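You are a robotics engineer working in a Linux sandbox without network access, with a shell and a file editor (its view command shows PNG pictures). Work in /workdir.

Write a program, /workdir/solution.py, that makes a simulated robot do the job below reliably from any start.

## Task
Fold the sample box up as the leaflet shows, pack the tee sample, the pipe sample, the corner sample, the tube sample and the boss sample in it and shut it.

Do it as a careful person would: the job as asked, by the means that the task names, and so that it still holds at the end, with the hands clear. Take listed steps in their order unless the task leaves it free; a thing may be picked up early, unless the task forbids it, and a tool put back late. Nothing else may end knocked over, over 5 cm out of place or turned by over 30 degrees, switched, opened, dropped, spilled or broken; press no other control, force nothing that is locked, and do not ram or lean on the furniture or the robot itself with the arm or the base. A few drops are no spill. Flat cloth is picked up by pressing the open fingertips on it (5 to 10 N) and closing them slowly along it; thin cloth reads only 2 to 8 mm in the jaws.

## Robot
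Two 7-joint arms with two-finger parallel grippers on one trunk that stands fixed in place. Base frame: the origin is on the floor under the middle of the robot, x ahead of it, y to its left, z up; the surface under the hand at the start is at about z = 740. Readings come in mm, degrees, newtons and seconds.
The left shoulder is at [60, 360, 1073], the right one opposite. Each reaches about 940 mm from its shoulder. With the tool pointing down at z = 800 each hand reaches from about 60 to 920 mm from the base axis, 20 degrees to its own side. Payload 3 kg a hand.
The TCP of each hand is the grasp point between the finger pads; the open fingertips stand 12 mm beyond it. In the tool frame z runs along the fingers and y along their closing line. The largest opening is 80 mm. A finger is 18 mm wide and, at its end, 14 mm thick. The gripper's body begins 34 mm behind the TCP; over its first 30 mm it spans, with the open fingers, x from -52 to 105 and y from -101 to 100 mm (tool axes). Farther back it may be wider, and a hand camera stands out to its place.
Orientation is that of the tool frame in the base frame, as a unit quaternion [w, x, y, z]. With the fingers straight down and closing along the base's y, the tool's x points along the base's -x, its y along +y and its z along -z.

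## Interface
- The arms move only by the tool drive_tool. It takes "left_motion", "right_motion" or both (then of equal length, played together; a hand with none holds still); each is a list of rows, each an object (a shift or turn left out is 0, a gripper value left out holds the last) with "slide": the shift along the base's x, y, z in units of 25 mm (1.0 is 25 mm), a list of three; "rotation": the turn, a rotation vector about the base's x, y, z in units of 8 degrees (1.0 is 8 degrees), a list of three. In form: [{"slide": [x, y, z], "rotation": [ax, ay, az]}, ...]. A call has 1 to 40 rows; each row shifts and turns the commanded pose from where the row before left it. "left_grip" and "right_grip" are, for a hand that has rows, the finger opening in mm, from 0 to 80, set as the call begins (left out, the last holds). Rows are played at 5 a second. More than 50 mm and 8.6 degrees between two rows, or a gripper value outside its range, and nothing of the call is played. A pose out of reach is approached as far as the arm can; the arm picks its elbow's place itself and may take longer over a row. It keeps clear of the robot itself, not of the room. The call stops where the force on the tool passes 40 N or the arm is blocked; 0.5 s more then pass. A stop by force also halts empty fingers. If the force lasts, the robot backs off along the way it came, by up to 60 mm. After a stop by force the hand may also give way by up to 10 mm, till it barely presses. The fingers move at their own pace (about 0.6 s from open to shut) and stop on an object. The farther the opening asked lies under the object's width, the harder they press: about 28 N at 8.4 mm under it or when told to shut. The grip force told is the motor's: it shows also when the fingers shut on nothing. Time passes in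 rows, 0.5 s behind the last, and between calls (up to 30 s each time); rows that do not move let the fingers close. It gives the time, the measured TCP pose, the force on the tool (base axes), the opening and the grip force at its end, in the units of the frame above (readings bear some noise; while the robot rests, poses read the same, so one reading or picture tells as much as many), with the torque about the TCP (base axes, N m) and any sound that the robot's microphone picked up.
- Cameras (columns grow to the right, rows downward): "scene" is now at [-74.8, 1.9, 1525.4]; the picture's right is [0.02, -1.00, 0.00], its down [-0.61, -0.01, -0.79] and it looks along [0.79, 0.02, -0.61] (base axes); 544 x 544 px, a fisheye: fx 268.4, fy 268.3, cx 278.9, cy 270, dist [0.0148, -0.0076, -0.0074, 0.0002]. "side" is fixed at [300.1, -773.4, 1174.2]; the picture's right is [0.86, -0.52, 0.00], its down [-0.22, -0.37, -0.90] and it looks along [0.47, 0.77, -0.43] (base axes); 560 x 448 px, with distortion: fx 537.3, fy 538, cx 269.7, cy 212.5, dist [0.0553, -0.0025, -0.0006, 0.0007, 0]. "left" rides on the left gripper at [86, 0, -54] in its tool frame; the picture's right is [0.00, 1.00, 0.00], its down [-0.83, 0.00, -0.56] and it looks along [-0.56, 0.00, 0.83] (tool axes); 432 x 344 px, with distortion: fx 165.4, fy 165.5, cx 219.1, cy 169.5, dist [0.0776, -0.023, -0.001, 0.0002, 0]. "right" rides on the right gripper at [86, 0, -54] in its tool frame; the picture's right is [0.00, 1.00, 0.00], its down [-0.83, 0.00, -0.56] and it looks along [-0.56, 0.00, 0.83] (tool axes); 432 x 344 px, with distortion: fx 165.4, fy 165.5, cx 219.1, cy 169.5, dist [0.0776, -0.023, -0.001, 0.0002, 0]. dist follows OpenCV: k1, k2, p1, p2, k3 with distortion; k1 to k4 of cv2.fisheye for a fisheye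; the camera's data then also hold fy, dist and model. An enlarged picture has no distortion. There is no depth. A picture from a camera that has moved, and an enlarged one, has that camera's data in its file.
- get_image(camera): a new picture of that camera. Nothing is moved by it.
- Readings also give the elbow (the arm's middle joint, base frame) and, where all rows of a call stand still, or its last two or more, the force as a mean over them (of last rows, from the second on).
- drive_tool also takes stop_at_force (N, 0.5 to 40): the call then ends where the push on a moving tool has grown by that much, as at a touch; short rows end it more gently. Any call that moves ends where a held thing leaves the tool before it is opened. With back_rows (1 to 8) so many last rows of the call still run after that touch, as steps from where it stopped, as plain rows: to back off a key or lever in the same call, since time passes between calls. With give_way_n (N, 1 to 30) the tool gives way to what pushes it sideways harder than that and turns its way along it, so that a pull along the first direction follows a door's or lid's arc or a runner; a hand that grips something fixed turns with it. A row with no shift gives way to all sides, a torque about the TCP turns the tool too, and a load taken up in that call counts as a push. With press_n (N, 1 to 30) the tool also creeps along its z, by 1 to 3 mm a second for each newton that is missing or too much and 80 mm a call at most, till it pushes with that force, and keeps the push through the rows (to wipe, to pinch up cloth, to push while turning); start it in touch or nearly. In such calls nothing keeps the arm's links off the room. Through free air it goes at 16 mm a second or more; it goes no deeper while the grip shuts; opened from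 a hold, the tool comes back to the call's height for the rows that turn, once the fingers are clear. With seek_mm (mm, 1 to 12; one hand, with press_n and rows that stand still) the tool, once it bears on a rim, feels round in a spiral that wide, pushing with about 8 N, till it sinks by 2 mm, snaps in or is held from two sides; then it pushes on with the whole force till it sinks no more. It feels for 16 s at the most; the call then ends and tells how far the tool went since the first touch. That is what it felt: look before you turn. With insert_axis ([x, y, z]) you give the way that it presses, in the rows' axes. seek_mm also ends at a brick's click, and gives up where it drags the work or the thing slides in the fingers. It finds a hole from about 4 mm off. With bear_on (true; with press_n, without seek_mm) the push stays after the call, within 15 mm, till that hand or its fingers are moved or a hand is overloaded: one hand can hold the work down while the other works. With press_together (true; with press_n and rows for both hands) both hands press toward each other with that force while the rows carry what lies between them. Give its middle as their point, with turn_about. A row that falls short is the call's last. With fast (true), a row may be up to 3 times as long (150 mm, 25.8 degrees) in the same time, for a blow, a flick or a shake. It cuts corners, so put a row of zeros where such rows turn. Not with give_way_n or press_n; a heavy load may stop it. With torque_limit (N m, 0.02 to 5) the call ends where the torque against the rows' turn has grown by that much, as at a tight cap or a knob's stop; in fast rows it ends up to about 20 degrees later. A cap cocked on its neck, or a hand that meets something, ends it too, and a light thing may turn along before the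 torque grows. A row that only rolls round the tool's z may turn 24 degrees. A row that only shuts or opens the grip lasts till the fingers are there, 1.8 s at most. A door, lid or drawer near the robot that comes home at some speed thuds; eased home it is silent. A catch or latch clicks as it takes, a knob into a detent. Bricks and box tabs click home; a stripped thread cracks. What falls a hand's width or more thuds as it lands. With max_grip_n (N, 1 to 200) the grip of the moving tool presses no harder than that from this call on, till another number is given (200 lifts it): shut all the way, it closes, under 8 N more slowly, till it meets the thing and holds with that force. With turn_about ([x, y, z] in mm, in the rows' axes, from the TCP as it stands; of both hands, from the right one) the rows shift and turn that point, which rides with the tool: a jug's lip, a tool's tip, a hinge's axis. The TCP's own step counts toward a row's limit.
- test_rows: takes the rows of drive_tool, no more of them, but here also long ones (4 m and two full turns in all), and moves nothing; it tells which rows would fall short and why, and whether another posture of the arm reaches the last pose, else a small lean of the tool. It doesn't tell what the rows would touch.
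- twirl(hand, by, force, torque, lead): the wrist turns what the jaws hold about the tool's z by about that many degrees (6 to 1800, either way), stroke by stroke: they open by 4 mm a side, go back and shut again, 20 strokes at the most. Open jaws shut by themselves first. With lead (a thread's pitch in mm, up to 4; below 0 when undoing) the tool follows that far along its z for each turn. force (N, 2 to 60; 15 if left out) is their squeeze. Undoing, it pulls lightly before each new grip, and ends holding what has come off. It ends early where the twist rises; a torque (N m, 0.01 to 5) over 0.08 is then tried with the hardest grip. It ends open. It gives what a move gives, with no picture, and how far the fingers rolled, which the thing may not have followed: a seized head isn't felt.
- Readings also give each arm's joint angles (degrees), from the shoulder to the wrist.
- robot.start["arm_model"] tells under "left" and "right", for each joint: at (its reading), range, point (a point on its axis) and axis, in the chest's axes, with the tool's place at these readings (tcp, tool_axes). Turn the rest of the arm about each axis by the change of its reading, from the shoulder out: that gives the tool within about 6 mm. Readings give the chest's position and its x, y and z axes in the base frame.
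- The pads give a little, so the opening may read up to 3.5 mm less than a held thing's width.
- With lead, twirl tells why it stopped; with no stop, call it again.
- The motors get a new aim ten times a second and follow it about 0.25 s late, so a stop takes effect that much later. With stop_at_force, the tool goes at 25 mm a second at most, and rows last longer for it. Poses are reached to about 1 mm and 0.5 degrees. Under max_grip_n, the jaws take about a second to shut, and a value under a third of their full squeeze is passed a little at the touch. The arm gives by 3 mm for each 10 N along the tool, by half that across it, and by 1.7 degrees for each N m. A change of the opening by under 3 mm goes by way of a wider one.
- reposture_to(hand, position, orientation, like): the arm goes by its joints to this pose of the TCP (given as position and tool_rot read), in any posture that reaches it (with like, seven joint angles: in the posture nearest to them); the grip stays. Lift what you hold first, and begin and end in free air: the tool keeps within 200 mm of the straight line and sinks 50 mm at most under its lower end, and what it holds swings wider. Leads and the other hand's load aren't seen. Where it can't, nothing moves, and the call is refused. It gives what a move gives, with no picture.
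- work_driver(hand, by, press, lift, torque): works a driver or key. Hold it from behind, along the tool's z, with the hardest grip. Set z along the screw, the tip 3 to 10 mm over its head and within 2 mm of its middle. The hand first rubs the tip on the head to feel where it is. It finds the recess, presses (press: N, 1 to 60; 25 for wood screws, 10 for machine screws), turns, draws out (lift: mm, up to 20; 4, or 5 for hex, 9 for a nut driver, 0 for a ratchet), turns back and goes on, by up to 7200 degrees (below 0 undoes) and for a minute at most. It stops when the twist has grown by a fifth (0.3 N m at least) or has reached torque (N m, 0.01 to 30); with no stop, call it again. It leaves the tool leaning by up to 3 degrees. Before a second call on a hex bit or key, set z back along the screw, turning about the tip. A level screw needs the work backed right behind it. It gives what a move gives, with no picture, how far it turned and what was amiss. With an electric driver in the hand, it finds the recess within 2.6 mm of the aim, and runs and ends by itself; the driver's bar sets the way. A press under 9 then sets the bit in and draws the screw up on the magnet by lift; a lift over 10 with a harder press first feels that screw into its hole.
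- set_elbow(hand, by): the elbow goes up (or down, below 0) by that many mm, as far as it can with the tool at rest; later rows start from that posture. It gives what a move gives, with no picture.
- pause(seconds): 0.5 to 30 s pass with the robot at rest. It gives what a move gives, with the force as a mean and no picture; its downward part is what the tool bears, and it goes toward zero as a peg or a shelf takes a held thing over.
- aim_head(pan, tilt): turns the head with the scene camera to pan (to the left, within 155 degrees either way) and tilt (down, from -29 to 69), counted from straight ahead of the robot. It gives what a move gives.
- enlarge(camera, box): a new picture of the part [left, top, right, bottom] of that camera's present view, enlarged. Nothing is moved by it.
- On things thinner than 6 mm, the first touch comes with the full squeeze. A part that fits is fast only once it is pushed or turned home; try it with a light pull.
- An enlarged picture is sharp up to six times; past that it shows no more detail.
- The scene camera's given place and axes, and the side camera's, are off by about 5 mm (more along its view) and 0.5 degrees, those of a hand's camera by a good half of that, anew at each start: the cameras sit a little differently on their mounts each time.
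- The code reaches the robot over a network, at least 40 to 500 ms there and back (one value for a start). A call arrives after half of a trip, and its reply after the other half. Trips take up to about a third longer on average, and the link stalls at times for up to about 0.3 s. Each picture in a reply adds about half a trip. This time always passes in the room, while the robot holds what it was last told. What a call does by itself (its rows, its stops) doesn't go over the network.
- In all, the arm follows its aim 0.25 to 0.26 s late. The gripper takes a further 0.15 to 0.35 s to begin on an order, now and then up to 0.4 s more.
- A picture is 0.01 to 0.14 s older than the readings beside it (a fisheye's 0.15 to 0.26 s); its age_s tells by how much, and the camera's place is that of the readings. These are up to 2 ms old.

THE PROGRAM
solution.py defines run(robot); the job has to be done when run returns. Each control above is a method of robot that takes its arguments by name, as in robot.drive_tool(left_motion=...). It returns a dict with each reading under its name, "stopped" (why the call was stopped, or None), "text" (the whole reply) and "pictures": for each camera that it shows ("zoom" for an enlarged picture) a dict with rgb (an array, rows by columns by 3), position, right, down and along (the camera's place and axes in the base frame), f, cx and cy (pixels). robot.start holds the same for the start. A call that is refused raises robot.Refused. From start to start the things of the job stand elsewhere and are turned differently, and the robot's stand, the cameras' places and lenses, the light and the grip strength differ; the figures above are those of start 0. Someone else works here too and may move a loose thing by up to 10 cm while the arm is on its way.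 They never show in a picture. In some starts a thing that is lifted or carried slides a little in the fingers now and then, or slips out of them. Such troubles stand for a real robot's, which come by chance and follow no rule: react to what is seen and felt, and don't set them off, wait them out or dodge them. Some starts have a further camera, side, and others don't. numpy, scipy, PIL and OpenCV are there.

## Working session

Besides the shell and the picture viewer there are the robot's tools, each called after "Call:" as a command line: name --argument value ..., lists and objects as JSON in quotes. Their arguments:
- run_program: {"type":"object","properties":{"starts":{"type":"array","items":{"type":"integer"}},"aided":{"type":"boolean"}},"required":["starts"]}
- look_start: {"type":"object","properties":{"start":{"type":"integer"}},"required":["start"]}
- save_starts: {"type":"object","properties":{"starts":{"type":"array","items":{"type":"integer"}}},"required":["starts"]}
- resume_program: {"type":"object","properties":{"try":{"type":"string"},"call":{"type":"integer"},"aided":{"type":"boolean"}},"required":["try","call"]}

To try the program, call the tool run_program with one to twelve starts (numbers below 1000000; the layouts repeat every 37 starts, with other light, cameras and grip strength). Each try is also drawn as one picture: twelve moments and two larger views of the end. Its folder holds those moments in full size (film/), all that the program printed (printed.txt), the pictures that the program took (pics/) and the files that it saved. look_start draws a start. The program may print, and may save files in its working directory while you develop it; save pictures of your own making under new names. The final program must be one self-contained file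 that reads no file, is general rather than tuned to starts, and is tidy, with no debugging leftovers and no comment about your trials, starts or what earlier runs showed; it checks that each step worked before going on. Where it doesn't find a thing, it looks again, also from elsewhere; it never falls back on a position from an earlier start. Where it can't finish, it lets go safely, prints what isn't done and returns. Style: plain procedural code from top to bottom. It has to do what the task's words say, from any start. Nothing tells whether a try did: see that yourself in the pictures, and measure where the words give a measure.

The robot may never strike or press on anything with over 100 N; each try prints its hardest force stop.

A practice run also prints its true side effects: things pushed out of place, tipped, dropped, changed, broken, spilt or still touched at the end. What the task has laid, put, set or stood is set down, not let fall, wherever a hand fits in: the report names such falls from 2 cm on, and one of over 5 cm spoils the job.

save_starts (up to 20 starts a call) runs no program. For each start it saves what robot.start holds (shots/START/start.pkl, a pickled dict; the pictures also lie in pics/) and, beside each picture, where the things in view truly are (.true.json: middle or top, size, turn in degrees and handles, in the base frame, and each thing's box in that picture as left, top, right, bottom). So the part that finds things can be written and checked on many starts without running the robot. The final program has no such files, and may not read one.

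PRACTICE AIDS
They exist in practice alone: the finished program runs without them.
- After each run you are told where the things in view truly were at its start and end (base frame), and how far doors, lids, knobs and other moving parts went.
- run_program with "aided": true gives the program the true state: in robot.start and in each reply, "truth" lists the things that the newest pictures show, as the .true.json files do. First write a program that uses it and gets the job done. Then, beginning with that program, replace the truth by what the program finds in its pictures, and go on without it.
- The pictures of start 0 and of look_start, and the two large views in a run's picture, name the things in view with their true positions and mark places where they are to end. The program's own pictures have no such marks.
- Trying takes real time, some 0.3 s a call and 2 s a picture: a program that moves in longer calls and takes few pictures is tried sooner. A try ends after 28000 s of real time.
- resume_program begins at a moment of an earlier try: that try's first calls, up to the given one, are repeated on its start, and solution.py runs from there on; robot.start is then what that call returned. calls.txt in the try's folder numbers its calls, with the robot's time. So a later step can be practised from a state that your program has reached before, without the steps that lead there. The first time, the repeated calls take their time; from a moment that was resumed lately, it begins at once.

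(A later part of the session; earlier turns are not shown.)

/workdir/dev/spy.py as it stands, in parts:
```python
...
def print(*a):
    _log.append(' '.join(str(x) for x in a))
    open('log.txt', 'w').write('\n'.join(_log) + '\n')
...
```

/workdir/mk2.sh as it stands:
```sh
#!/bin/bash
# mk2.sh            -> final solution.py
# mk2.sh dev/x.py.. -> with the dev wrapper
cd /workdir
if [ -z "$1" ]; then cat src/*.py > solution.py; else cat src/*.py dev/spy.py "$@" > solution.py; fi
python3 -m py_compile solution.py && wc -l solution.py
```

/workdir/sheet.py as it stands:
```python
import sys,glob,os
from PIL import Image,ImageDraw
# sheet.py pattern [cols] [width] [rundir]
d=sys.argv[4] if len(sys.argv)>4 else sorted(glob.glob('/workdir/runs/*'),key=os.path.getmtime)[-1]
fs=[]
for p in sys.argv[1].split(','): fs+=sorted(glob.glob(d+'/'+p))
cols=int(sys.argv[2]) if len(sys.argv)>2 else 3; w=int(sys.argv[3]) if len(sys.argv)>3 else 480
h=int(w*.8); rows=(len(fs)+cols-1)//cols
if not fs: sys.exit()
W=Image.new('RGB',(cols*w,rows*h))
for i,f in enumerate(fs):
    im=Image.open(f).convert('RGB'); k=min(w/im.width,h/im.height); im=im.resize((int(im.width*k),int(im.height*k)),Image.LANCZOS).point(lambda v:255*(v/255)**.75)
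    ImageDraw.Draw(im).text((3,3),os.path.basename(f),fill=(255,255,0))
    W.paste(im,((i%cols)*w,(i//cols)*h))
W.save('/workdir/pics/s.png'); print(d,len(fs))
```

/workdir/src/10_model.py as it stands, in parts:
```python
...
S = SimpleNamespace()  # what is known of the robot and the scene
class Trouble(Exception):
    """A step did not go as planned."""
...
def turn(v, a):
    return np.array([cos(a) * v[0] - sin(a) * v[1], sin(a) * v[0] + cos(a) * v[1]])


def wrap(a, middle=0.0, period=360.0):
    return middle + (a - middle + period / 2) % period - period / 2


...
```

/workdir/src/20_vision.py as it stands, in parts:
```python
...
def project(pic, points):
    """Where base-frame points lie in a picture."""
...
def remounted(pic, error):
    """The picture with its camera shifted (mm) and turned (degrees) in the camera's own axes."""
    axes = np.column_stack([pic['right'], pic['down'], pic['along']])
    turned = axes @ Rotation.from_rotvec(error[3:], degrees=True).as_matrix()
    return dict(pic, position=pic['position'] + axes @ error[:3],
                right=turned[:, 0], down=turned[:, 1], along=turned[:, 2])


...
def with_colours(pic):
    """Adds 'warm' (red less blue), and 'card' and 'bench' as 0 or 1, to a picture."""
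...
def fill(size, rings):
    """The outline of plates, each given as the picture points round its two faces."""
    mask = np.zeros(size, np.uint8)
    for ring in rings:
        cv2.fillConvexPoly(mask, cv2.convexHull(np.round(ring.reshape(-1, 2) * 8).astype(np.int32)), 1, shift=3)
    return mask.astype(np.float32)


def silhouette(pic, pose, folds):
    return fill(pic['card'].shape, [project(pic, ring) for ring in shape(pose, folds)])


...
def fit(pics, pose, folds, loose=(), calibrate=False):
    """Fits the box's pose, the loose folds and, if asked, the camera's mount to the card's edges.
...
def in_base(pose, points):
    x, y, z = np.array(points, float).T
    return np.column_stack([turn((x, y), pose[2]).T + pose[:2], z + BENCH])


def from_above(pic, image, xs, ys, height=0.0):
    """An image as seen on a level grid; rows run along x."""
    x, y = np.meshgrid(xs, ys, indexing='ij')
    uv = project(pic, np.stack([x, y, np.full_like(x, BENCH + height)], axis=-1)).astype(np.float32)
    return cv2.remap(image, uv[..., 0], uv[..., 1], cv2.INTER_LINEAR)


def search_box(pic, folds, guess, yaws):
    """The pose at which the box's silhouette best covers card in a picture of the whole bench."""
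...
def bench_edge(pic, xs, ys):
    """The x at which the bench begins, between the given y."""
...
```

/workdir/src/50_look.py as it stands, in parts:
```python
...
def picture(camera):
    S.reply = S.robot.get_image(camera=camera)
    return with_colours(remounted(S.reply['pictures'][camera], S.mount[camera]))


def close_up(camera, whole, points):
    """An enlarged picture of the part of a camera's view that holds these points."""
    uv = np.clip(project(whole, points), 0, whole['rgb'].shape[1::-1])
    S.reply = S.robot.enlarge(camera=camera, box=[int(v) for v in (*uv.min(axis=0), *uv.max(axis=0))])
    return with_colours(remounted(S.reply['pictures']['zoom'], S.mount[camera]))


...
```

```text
truly, at the end (base frame, mm): sample box middle [687.0, -266.0, 741.0], turned 155.0 degrees; tee sample middle [645.0, 32.0, 755.0], turned 86.0 degrees; sample box inside top [686.0, -268.0, 743.0], turned 155.0 degrees; pipe sample middle [745.0, 98.0, 755.0], turned 160.0 degrees; corner sample middle [749.0, -17.0, 755.0], turned 95.0 degrees; tube sample middle [528.0, -20.0, 755.0], turned 83.0 degrees; boss sample middle [828.0, 70.0, 754.0], turned 107.0 degrees; sample box right lid wing middle [500.0, -413.0, 741.0], turned to 0.0 degrees (shut 90.0, open 0.0); sample box lid flap middle [556.0, -544.0, 741.0], turned to 0.0 degrees (shut 90.0, open 0.0); sample box lid middle [597.0, -456.0, 741.0], turned to 0.0 degrees (shut 90.0, open 0.0); sample box right back ear middle [535.0, -313.0, 741.0], turned to 0.0 degrees (shut 90.0, open 0.0); sample box back wall middle [641.0, -363.0, 741.0], turned to -0.0 degrees (shut 90.0, open 0.0)
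truly, parts that move: sample box right back ear turns from 90 (shut) to 0 (open) degrees: 0 at the start, 0 to 0 on the way, 0 at the end; sample box back wall turns from 90 (shut) to 0 (open) degrees: -0 at the start, -0 to -0 on the way, -0 at the end; sample box right side turns from 90 (shut) to 0 (open) degrees: 0 at the start, 0 to 0 on the way, 0 at the end; sample box right lid wing turns from 90 (shut) to 0 (open) degrees: 0 at the start, 0 to 0 on the way, 0 at the end; sample box lid turns from 90 (shut) to 0 (open) degrees: 0 at the start, 0 to 0 on the way, 0 at the end; sample box left back ear turns from 90 (shut) to 0 (open) degrees: 0 at the start, 0 to 0 on the way, 0 at the end; sample box left lid wing turns from 90 (shut) to 0 (open) degrees: 0 at the start, 0 to 0 on the way, 0 at the end; sample box left side turns from 90 (shut) to 0 (open) degrees: 0 at the start, 0 to 0 on the way, 0 at the end
Traceback (most recent call last):
  File "solution.py", line 878, in run
    survey()
    ~~~~~~^^
  File "solution.py", line 446, in survey
    pics = [look_from(middle + turn((aside, 0), heading), heading, height)
            ~~~~~~~~~^^^^^^^^^^^^^^^^^^^^^^^^^^^^^^^^^^^^^^^^^^^^^^^^^^^^^
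  File "solution.py", line 432, in look_from
    travel('right', np.array([*point, BENCH + height, heading, 0, 0]), hold=1)
    ~~~~~~^^^^^^^^^^^^^^^^^^^^^^^^^^^^^^^^^^^^^^^^^^^^^^^^^^^^^^^^^^^^^^^^^^^^
  File "solution.py", line 346, in travel
    go(hand, *path, pose, **options)
    ~~^^^^^^^^^^^^^^^^^^^^^^^^^^^^^^
  File "solution.py", line 325, in go
    move({hand: path}, grips=None if grip is None else {hand: grip}, **options)
    ~~~~^^^^^^^^^^^^^^^^^^^^^^^^^^^^^^^^^^^^^^^^^^^^^^^^^^^^^^^^^^^^^^^^^^^^^^^
  File "solution.py", line 289, in move
    if np.linalg.norm(force(hand)) < 2.5 and np.linalg.norm((measured(hand) - S.aim[hand])[:3]) > 2:
                      ~~~~~^^^^^^
  File "solution.py", line 272, in force
    return np.array(S.reply[hand + '_force'], float)
                    ~~~~~~~^^^^^^^^^^^^^^^^^
KeyError: 'right_force'

start 32: the program crashed; ended at 5 s after 3 calls; force stops 0; side effects: none; picture: runs/043_start32/film.png
truly, at the start (base frame, mm): sample box middle [544.0, -64.0, 741.0], turned -162.0 degrees; tee sample middle [604.0, 287.0, 755.0], turned 51.0 degrees; sample box inside top [544.0, -66.0, 743.0], turned -162.0 degrees; pipe sample middle [519.0, 273.0, 755.0], turned -40.0 degrees; corner sample middle [717.0, 174.0, 755.0], turned -58.0 degrees; tube sample middle [704.0, 262.0, 755.0], turned 3.0 degrees; boss sample middle [795.0, 296.0, 754.0], turned 162.0 degrees; sample box back wall middle [578.0, -166.0, 741.0], turned to -0.0 degrees (shut 90.0, open 0.0); sample box right side middle [433.0, -101.0, 741.0], turned to 0.0 degrees (shut 90.0, open 0.0); sample box right back ear middle [467.0, -202.0, 741.0], turned to 0.0 degrees (shut 90.0, open 0.0); sample box left side middle [655.0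, -27.0, 741.0], turned to 0.0 degrees (shut 90.0, open 0.0); sample box left back ear middle [689.0, -129.0, 741.0], turned to 0.0 degrees (shut 90.0, open 0.0); sample box front wall middle [510.0, 38.0, 741.0], turned to -0.0 degrees (shut 90.0, open 0.0); sample box lid middle [610.0, -263.0, 741.0], turned to 0.0 degrees (shut 90.0, open 0.0); sample box wall top middle [501.0, 65.0, 741.0], turned to -0.0 degrees (shut 90.0, open 0.0); sample box right front ear middle [399.0, 1.0, 741.0], turned to -0.0 degrees (shut 90.0, open 0.0)
truly, at the end (base frame, mm): sample box middle [544.0, -64.0, 741.0], turned -162.0 degrees; tee sample middle [604.0, 287.0, 755.0], turned 51.0 degrees; sample box inside top [544.0, -66.0, 743.0], turned -162.0 degrees; pipe sample middle [519.0, 273.0, 755.0], turned -40.0 degrees; corner sample middle [717.0, 174.0, 755.0], turned -58.0 degrees; tube sample middle [704.0, 262.0, 755.0], turned 3.0 degrees; boss sample middle [795.0, 296.0, 754.0], turned 162.0 degrees; sample box right lid wing middle [510.0, -300.0, 741.0], turned to 0.0 degrees (shut 90.0, open 0.0)
truly, parts that move: sample box back wall turns from 90 (shut) to 0 (open) degrees: -0 at the start, -0 to -0 on the way, -0 at the end; sample box right side turns from 90 (shut) to 0 (open) degrees: 0 at the start, 0 to 0 on the way, 0 at the end; sample box right back ear turns from 90 (shut) to 0 (open) degrees: 0 at the start, 0 to 0 on the way, 0 at the end; sample box left side turns from 90 (shut) to 0 (open) degrees: 0 at the start, 0 to 0 on the way, 0 at the end; sample box left back ear turns from 90 (shut) to 0 (open) degrees: 0 at the start, 0 to 0 on the way, 0 at the end; sample box front wall turns from 90 (shut) to 0 (open) degrees: -0 at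 the start, -0 to -0 on the way, -0 at the end; sample box lid turns from 90 (shut) to 0 (open) degrees: 0 at the start, 0 to 0 on the way, 0 at the end; sample box wall top turns from 90 (shut) to 0 (open) degrees: -0 at the start, -0 to -0 on the way, -0 at the end
Traceback (most recent call last):
  File "solution.py", line 878, in run
    survey()
    ~~~~~~^^
  File "solution.py", line 446, in survey
    pics = [look_from(middle + turn((aside, 0), heading), heading, height)
            ~~~~~~~~~^^^^^^^^^^^^^^^^^^^^^^^^^^^^^^^^^^^^^^^^^^^^^^^^^^^^^
  File "solution.py", line 432, in look_from
    travel('right', np.array([*point, BENCH + height, heading, 0, 0]), hold=1)
    ~~~~~~^^^^^^^^^^^^^^^^^^^^^^^^^^^^^^^^^^^^^^^^^^^^^^^^^^^^^^^^^^^^^^^^^^^^
  File "solution.py", line 346, in travel
    go(hand, *path, pose, **options)
    ~~^^^^^^^^^^^^^^^^^^^^^^^^^^^^^^
  File "solution.py", line 325, in go
    move({hand: path}, grips=None if grip is None else {hand: grip}, **options)
    ~~~~^^^^^^^^^^^^^^^^^^^^^^^^^^^^^^^^^^^^^^^^^^^^^^^^^^^^^^^^^^^^^^^^^^^^^^^
  File "solution.py", line 289, in move
    if np.linalg.norm(force(hand)) < 2.5 and np.linalg.norm((measured(hand) - S.aim[hand])[:3]) > 2:
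                      ~~~~~^^^^^^
  File "solution.py", line 272, in force
    return np.array(S.reply[hand + '_force'], float)
                    ~~~~~~~^^^^^^^^^^^^^^^^^
KeyError: 'right_force'
```

```bash
cd /workdir && python3 - <<'EOF'
p='src/50_look.py'; s=open(p).read()
s=s.replace("""    S.reply = S.robot.get_image(camera=camera)
    return with_colours(remounted(S.reply['pictures'][camera], S.mount[camera]))""","""    return with_colours(remounted(S.robot.get_image(camera=camera)['pictures'][camera], S.mount[camera]))""")
s=s.replace("""    S.reply = S.robot.enlarge(camera=camera, box=[int(v) for v in (*uv.min(axis=0), *uv.max(axis=0))])
    return with_colours(remounted(S.reply['pictures']['zoom'], S.mount[camera]))""","""    reply = S.robot.enlarge(camera=camera, box=[int(v) for v in (*uv.min(axis=0), *uv.max(axis=0))])
    return with_colours(remounted(reply['pictures']['zoom'], S.mount[camera]))""")
open(p,'w').write(s)
EOF
cat > t8.py <<'EOF'
exec(open('src/10_model.py').read()+open('src/20_vision.py').read())
import pickle,time
np.set_printoptions(precision=1,suppress=True)
L=pickle.load(open('layouts.pkl','rb'))
for k in range(0,37,3):
    st=pickle.load(open(f'shots/{k}/start.pkl','rb')); pic=with_colours(st['pictures']['scene'])
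    t=time.time()
    try:
        p=search_box(pic,{},np.array([600.,-170]),np.arange(0,360,4)); p2=fit([pic],p,{})
        e=bench_edge(pic,np.arange(200,700,4.0),np.arange(-450,250,10.0))
        print(k,p[:2]-L[k]['box'],wrap(p[2]-L[k]['yaw']+180),p2[0][:2]-L[k]['box'],round(wrap(p2[0][2]-L[k]['yaw']+180),1),round(p2[3],2),len(e),np.median(e)-L[k]['edge'],round(time.time()-t,1))
    except Trouble as e: print(k,e)
EOF
python3 t8.py; ./mk2.sh dev/c1.py
```

```text
0 [-10.   0.] 2.0 [-6.8  0.7] 0.6 0.98 24 -26.0 1.9
3 [-1. 12.] -1.0 [-1.4 10.8] -0.7 0.96 35 -14.0 1.6
6 [-1.  6.] 1.0 [-2.8  6.2] -0.4 0.98 32 -15.0 1.7
9 [-6.  3.] 2.0 [-3.2  3.6] 0.1 0.99 26 -15.0 1.7
12 [12.  6.] 1.0 [12.9  5.9] 0.6 0.99 19 -62.0 1.7
15 [ 5. -8.] -1.0 [ 3.7 -5.7] -0.0 0.99 33 -20.0 1.7
18 [-9.  6.] 0.0 [-7.8  5.1] -0.0 0.95 24 -20.0 1.7
21 [2. 3.] 0.0 [0.9 5.2] 0.4 1.0 31 -22.0 1.7
24 [-6.  6.] -1.0 [-8.4  4.9] -0.8 0.96 35 -16.0 1.7
27 [1. 4.] 2.0 [-1.9  3. ] 0.1 0.99 18 -27.0 1.6
30 [9. 2.] -1.0 [5.5 1.5] 0.4 0.99 63 -14.0 1.6
33 [ 1. 12.] 0.0 [ 0.7 11.8] -0.6 0.97 35 -17.0 1.6
36 [-6.  1.] 2.0 [-4.4  0.3] 0.9 0.95 26 -23.0 1.7
892 solution.py
```

Call:
run_program --starts '[17]' --aided true

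```text
start 17: the program ran to its end; ended at 49 s after 32 calls; force stops 0; side effects: none; picture: runs/044_start17/film.png
truly, at the start (base frame, mm): sample box middle [707.0, -117.0, 741.0], turned 172.0 degrees; tee sample middle [773.0, 227.0, 755.0], turned 0.0 degrees; sample box inside top [707.0, -118.0, 743.0], turned 172.0 degrees; pipe sample middle [550.0, 197.0, 755.0], turned 164.0 degrees; corner sample middle [566.0, 82.0, 755.0], turned 87.0 degrees; tube sample middle [635.0, 238.0, 755.0], turned 126.0 degrees; boss sample middle [895.0, 109.0, 754.0], turned -42.0 degrees; sample box lid middle [677.0, -324.0, 741.0], turned to 0.0 degrees (shut 90.0, open 0.0); sample box right lid wing middle [571.0, -312.0, 741.0], turned to 0.0 degrees (shut 90.0, open 0.0); sample box back wall middle [692.0, -223.0, 741.0], turned to -0.0 degrees (shut 90.0, open 0.0); sample box right back ear middle [576.0, -206.0, 741.0], turned to 0.0 degrees (shut 90.0, open 0.0); sample box lid flap middle [663.0, -420.0, 741.0], turned to 0.0 degrees (shut 90.0, open 0.0); sample box left lid wing middle [782.0, -342.0, 741.0], turned to 0.0 degrees (shut 90.0, open 0.0); sample box right side middle [591.0, -100.0, 741.0], turned to 0.0 degrees (shut 90.0, open 0.0); sample box left back ear middle [808.0, -239.0, 741.0], turned to 0.0 degrees (shut 90.0, open 0.0); sample box left side middle [823.0, -133.0, 741.0], turned to 0.0 degrees (shut 90.0, open 0.0)
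truly, at the end (base frame, mm): sample box middle [707.0, -117.0, 741.0], turned 172.0 degrees; tee sample middle [773.0, 227.0, 755.0], turned 0.0 degrees; sample box inside top [707.0, -118.0, 743.0], turned 172.0 degrees; pipe sample middle [550.0, 197.0, 755.0], turned 164.0 degrees; corner sample middle [566.0, 82.0, 755.0], turned 87.0 degrees; tube sample middle [635.0, 238.0, 755.0], turned 126.0 degrees; boss sample middle [895.0, 109.0, 754.0], turned -42.0 degrees; sample box inner wall middle [731.0, 46.0, 741.0], turned to -0.0 degrees (shut 90.0, open 0.0); sample box left front ear middle [838.0, -27.0, 741.0], turned to -0.0 degrees (shut 90.0, open 0.0); sample box wall top middle [726.0, 18.0, 741.0], turned to -0.0 degrees (shut 90.0, open 0.0); sample box front wall middle [722.0, -10.0, 741.0], turned to -0.0 degrees (shut 90.0, open 0.0); sample box left side middle [823.0, -133.0, 741.0], turned to 0.0 degrees (shut 90.0, open 0.0); sample box right front ear middle [607.0, 7.0, 741.0], turned to -0.0 degrees (shut 90.0, open 0.0); sample box right side middle [591.0, -100.0, 741.0], turned to 0.0 degrees (shut 90.0, open 0.0); sample box left back ear middle [808.0, -239.0, 741.0], turned to 0.0 degrees (shut 90.0, open 0.0); leaflet middle [1015.0, -212.0, 873.0], turned -78.0 degrees
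truly, parts that move: sample box lid turns from 90 (shut) to 0 (open) degrees: 0 at the start, 0 to 0 on the way, 0 at the end; sample box right lid wing turns from 90 (shut) to 0 (open) degrees: 0 at the start, 0 to 0 on the way, 0 at the end; sample box back wall turns from 90 (shut) to 0 (open) degrees: -0 at the start, -0 to -0 on the way, -0 at the end; sample box right back ear turns from 90 (shut) to 0 (open) degrees: 0 at the start, 0 to 0 on the way, 0 at the end; sample box lid flap turns from 90 (shut) to 0 (open) degrees: 0 at the start, 0 to 0 on the way, 0 at the end; sample box left lid wing turns from 90 (shut) to 0 (open) degrees: 0 at the start, 0 to 0 on the way, 0 at the end; sample box right side turns from 90 (shut) to 0 (open) degrees: 0 at the start, 0 to 0 on the way, 0 at the end; sample box left back ear turns from 90 (shut) to 0 (open) degrees: 0 at the start, 0 to 0 on the way, 0 at the end
```

```bash
cd /workdir && cat runs/044_start17/log.txt; ls runs/044_start17; python3 sheet.py 'p0*.png' 5 340 runs/044_start17
```

```text
   [13] box [ 705.8 -116.3   -8.1] err [-1.2  0.7 -0.1] |  || 
edge 500.5 head [10.9  0.4] mount [-1.1 -0.6 -1.1 -0.4  0.1 -0.1] 25.9
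tee sample [773. 227.] [718.5 193.4 827.5  19.4 -19.7   3.7] [773.  229.2 915.8] 35.0
pipe sample [550. 197.] [491.4 171.2 827.5  11.6 -19.    6.3] [550.4 199.7 915.6] 38.5
corner sample [566.  82.] [503.7  67.1 827.5   1.2 -17.5   9.6] [566.2  83.2 916. ] 41.4
tube sample [635. 238.] [579.7 205.8 827.5  18.  -19.6   4.2] [635.9 240.4 915. ] 44.5
boss sample [895. 109.] [837.2  81.5 827.5  13.3 -19.2   5.8] [895.1 111.5 916.1] 48.4
calls.txt
film
film.png
log.txt
p0003_scene.pkl
p0003_scene.png
p0005_right.pkl
p0005_right.png
p0007_right.pkl
p0007_right.png
p0009_right.pkl
p0009_right.png
p0011_right.pkl
p0011_right.png
p0013_right.pkl
p0013_right.png
p0015_scene.pkl
p0015_scene.png
p0016_scenez.pkl
p0016_scenez.png
p0017_scenez.pkl
p0017_scenez.png
p0019_left.pkl
p0019_left.png
p0020_leftz.pkl
p0020_leftz.png
p0022_left.pkl
p0022_left.png
p0023_leftz.pkl
p0023_leftz.png
p0025_left.pkl
p0025_left.png
p0026_leftz.pkl
p0026_leftz.png
p0028_left.pkl
p0028_left.png
p0029_leftz.pkl
p0029_leftz.png
p0031_left.pkl
p0031_left.png
p0032_leftz.pkl
p0032_leftz.png
pics
printed.txt
solution.py
runs/044_start17 19
```

View /workdir/pics/s.png

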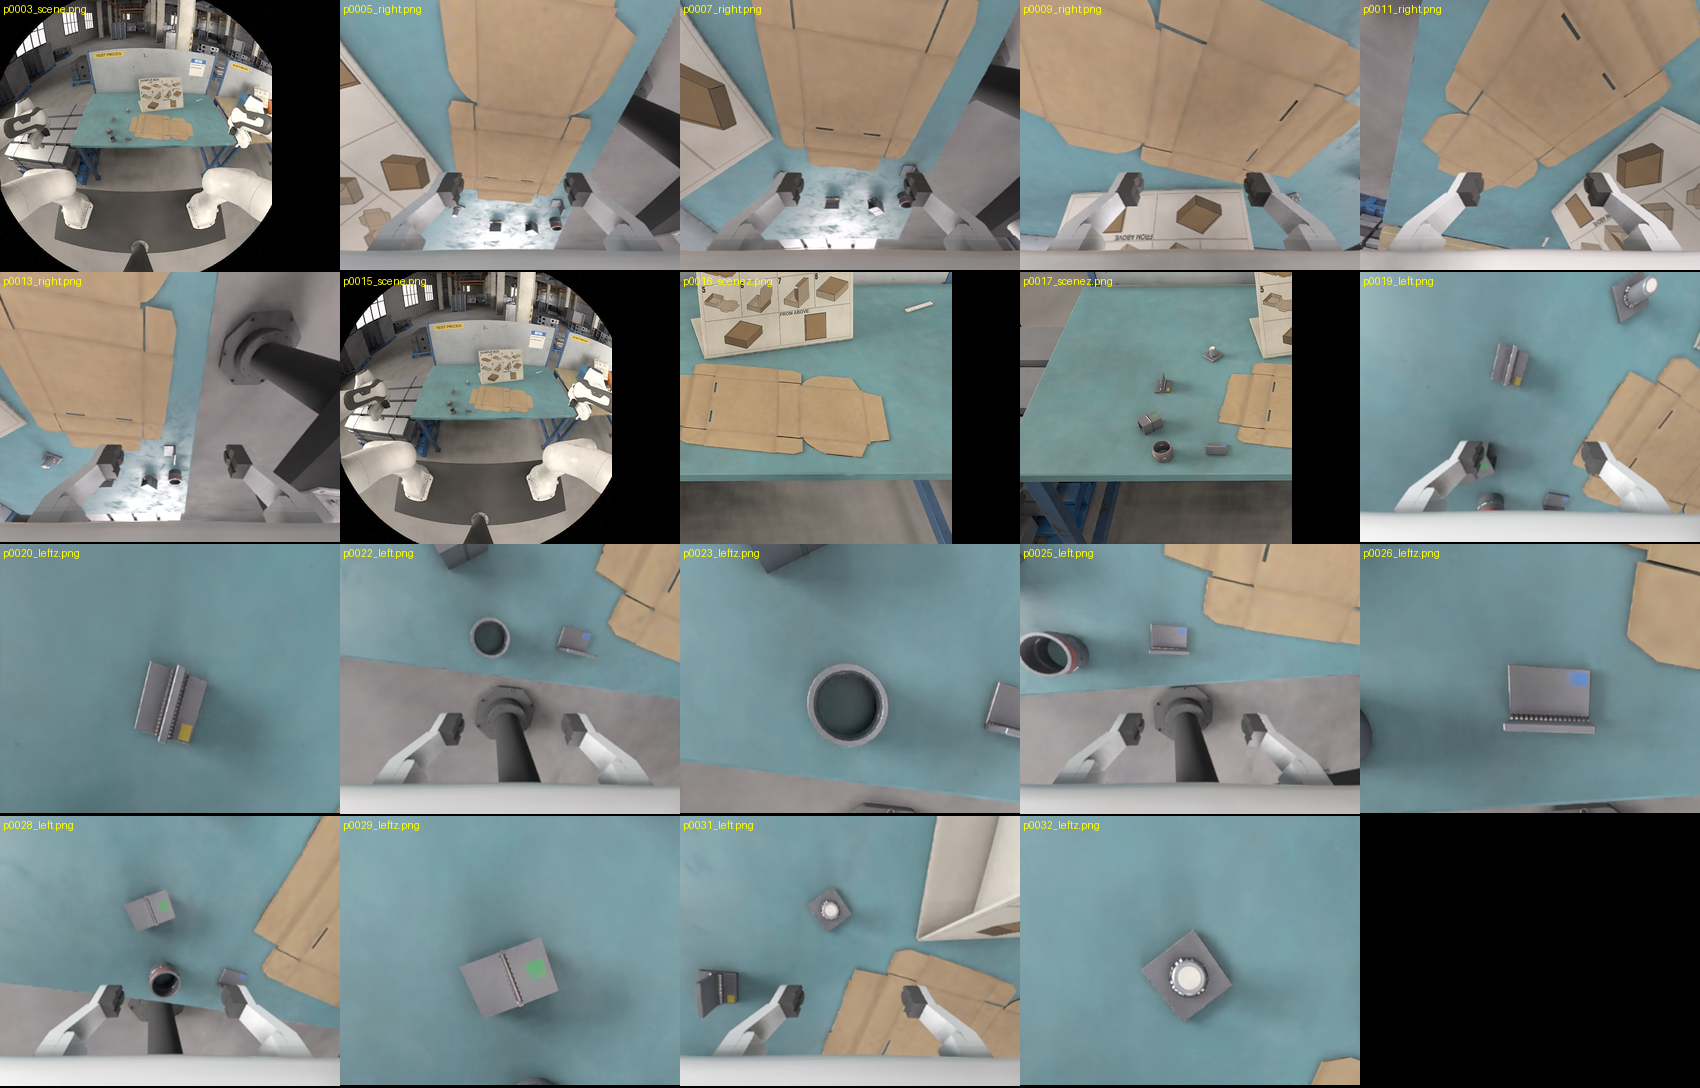

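```bash
cd /workdir && cat > src/30_samples.py <<'EOF'


# ---------------------------------------------------------------- seeing the samples

def disc(pixels):
    return cv2.getStructuringElement(cv2.MORPH_ELLIPSE, (pixels, pixels))


def steel(pic):
    return (1 - pic['bench']) * (1 - pic['card'])


def find_samples(pic, xs, ys, pose, folds):
    """The middles of sample-sized things outside the box, the plainest first, on a grid of 2 mm."""
    solid = from_above(pic, (1 - pic['bench']) * (1 - silhouette(pic, pose, folds)), xs, ys, 15) > 0.5
    large = cv2.morphologyEx(solid.astype(np.uint8), cv2.MORPH_OPEN, disc(45))
    tray = [(x, y, z) for x in (-95, 95) for y in (-83, 83) for z in (0, 55 * (folds.get('front', 0) > 60))]
    outside = 1 - fill(pic['card'].shape, [project(pic, in_base(pose, tray))])
    small = from_above(pic, steel(pic) * outside, xs, ys, 15) * (1 - cv2.dilate(large, disc(5)))
    score, found = cv2.GaussianBlur(small, (0, 0), 7), []
    while score.max() > 0.45:
        i, j = np.unravel_index(score.argmax(), score.shape)
        found.append(np.array([xs[i], ys[j]]))
        cv2.circle(score, (int(j), int(i)), 24, 0, -1)
    return found


def describe_sample(pic, point):
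    """The kind, middle, heading of the long side and breadth of the sample seen straight down near a point.

    The corner's heading is such that its upright leg is on the left.
    """
    steps = np.arange(-60, 60, 0.5)
    r, g, b = from_above(pic, cv2.GaussianBlur(pic['rgb'].astype(np.float32), (0, 0), 1.2),
                         point[0] + steps, point[1] + steps, 5).transpose(2, 0, 1)
    total = r + g + b + 10
    green, card = (g - r) / total, from_above(pic, pic['card'], point[0] + steps, point[1] + steps, 5)
    card = cv2.dilate(cv2.morphologyEx(card, cv2.MORPH_OPEN, disc(35)), disc(9))
    mask = (green < 0.5 * np.median(green[green > 0.04] if (green > 0.04).any() else 0.1)) & (card < 0.5)
    mask = cv2.morphologyEx(mask.astype(np.uint8), cv2.MORPH_OPEN, disc(5))
    hulls = [cv2.convexHull(c) for c in cv2.findContours(mask, cv2.RETR_EXTERNAL, cv2.CHAIN_APPROX_NONE)[0]]
    hulls = [hull for hull in hulls if 600 < cv2.contourArea(hull) / 4 < 3400]
    if not hulls:
        raise Trouble('no sample lies there')
    hull = min(hulls, key=lambda hull: np.linalg.norm(hull.mean(axis=0) - 120))
    centre, sides, angle = cv2.minAreaRect(hull[..., ::-1].copy())
    heading, breadth = angle + 90 * (sides[1] > sides[0]), min(sides) / 2
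    inside = cv2.fillConvexPoly(np.zeros_like(mask), hull, 1) > 0
    r, g, b = (colour / np.median(colour[inside & (mask > 0)]) for colour in (r, g, b))
    stickers = {'tee': np.minimum(r, g) - b, 'corner': b - np.maximum(r, g), 'tube': g - np.maximum(r, b)}
    stickers = {kind: np.argwhere(inside & (excess > 0.15 * np.maximum(g, 1))) for kind, excess in stickers.items()}
    kind = max(stickers, key=lambda kind: len(stickers[kind]))
    if max(sides) < 1.15 * min(sides):
        kind = 'pipe' if cv2.contourArea(hull) < 0.87 * sides[0] * sides[1] else 'boss'
    elif len(stickers[kind]) < 80:
        kind = 'unknown'
    elif kind == 'corner' and (stickers[kind].mean(axis=0) - centre) @ turn((0, 1), heading) > 0:
        heading += 180
    return kind, point + np.array(centre) / 2 - 60, heading, breadth
EOF
cat > t9.py <<'EOF'
import glob,sys,pickle,time
exec(''.join(open(f).read() for f in sorted(glob.glob('src/[123]*.py'))))
np.set_printoptions(precision=1,suppress=True,linewidth=200)
def load(f):
    d=pickle.load(open(f,'rb')); pic=d['pic']; pic['rgb']=cv2.imread(f[:-3]+'png')[...,::-1].copy()
    cam=f.split('_')[-1][:-4].rstrip('z')
    return with_colours(remounted(pic,d['state']['mount'][cam])),d['truth'],d['state']
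if __name__=='__main__':
  for f in sorted(glob.glob(sys.argv[1]+'/p*_leftz.pkl')):
    pic,T,st=load(f); p=pic['position'][:2]
    k,t=min([(k,v) for k,v in T.items() if k.endswith(' sample')],key=lambda kv:np.linalg.norm(kv[1]['centre'][:2]-p))
    try:
        kind,c,h,b=describe_sample(pic,p)
        print(f[5:],k[:-7],kind,c-t['centre'][:2],round(wrap(h-t['yaw'],0,{'corner':360,'boss':90,'pipe':1e-3}.get(kind,180)),1),round(b,1),'off',p-t['centre'][:2])
    except Trouble as e: print(f,k,e)
EOF
python3 t9.py runs/044_start17; python3 - <<'EOF'
import json,glob,numpy as np,pickle
L=pickle.load(open('/workdir/layouts.pkl','rb'))
for k in range(37):
    out=None
    for f in glob.glob(f'/workdir/shots/{k}/pics/*.true.json'):
        d=json.load(open(f)); t=d.get('things',d) if isinstance(d,dict) else d
        for x in t:
            if x['name']=='leaflet': out=x
    if out: print(k,L[k]['edge'],out['centre'],out['yaw'],out.get('size'))
EOF
```

```text
044_start17/p0020_leftz.pkl tee tee [-0.5 -0.1] 0.0 37.5 off [0.  2.2]
044_start17/p0023_leftz.pkl pipe pipe [-0.9 -0.6] 0.0 47.5 off [0.4 2.6]
044_start17/p0026_leftz.pkl corner corner [-2.8  0.2] -0.2 34.7 off [0.2 1.2]
044_start17/p0029_leftz.pkl tube tube [-1.2 -1.5] 0.3 37.2 off [0.9 2.4]
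044_start17/p0032_leftz.pkl boss boss [-0.2 -0.1] -0.2 39.5 off [0.1 2.5]
23 397.0 [928.0, -224.0, 873.0] -74.0 [420.0, 193.0, 265.0]
```

```bash
cd /workdir && cat > t10.py <<'EOF'
import glob,sys,pickle
exec(''.join(open(f).read() for f in sorted(glob.glob('src/[123]*.py'))))
L=pickle.load(open('layouts.pkl','rb'))
ims=[]
for k in (0,1,4,7,8,11,13,16,17,19,22,24,25,27,36):
    st=pickle.load(open(f'shots/{k}/start.pkl','rb')); pic=st['pictures']['scene']
    xs=np.arange(1100,320,-3.); ys=np.arange(640,-400,-3.)
    im=from_above(pic,pic['rgb'],xs,ys); im=(255*(im/255)**.7).astype(np.uint8)
    P=lambda x,y:(int((640-y)/3),int((1100-x)/3))
    for r in (760,865): cv2.circle(im,P(60,360),r//3,(255,255,0),1)
    cv2.rectangle(im,P(L[k]['edge'],265),P(L[k]['edge']+300,-400),(255,0,0),1)
    cv2.putText(im,str(k),(3,15),0,.5,(255,255,255),1); ims.append(im)
cv2.imwrite('pics/s.png',np.vstack([np.hstack(ims[i:i+5]) for i in (0,5,10)])[...,::-1])
EOF
python3 t10.py
```

```text
(no output)
```

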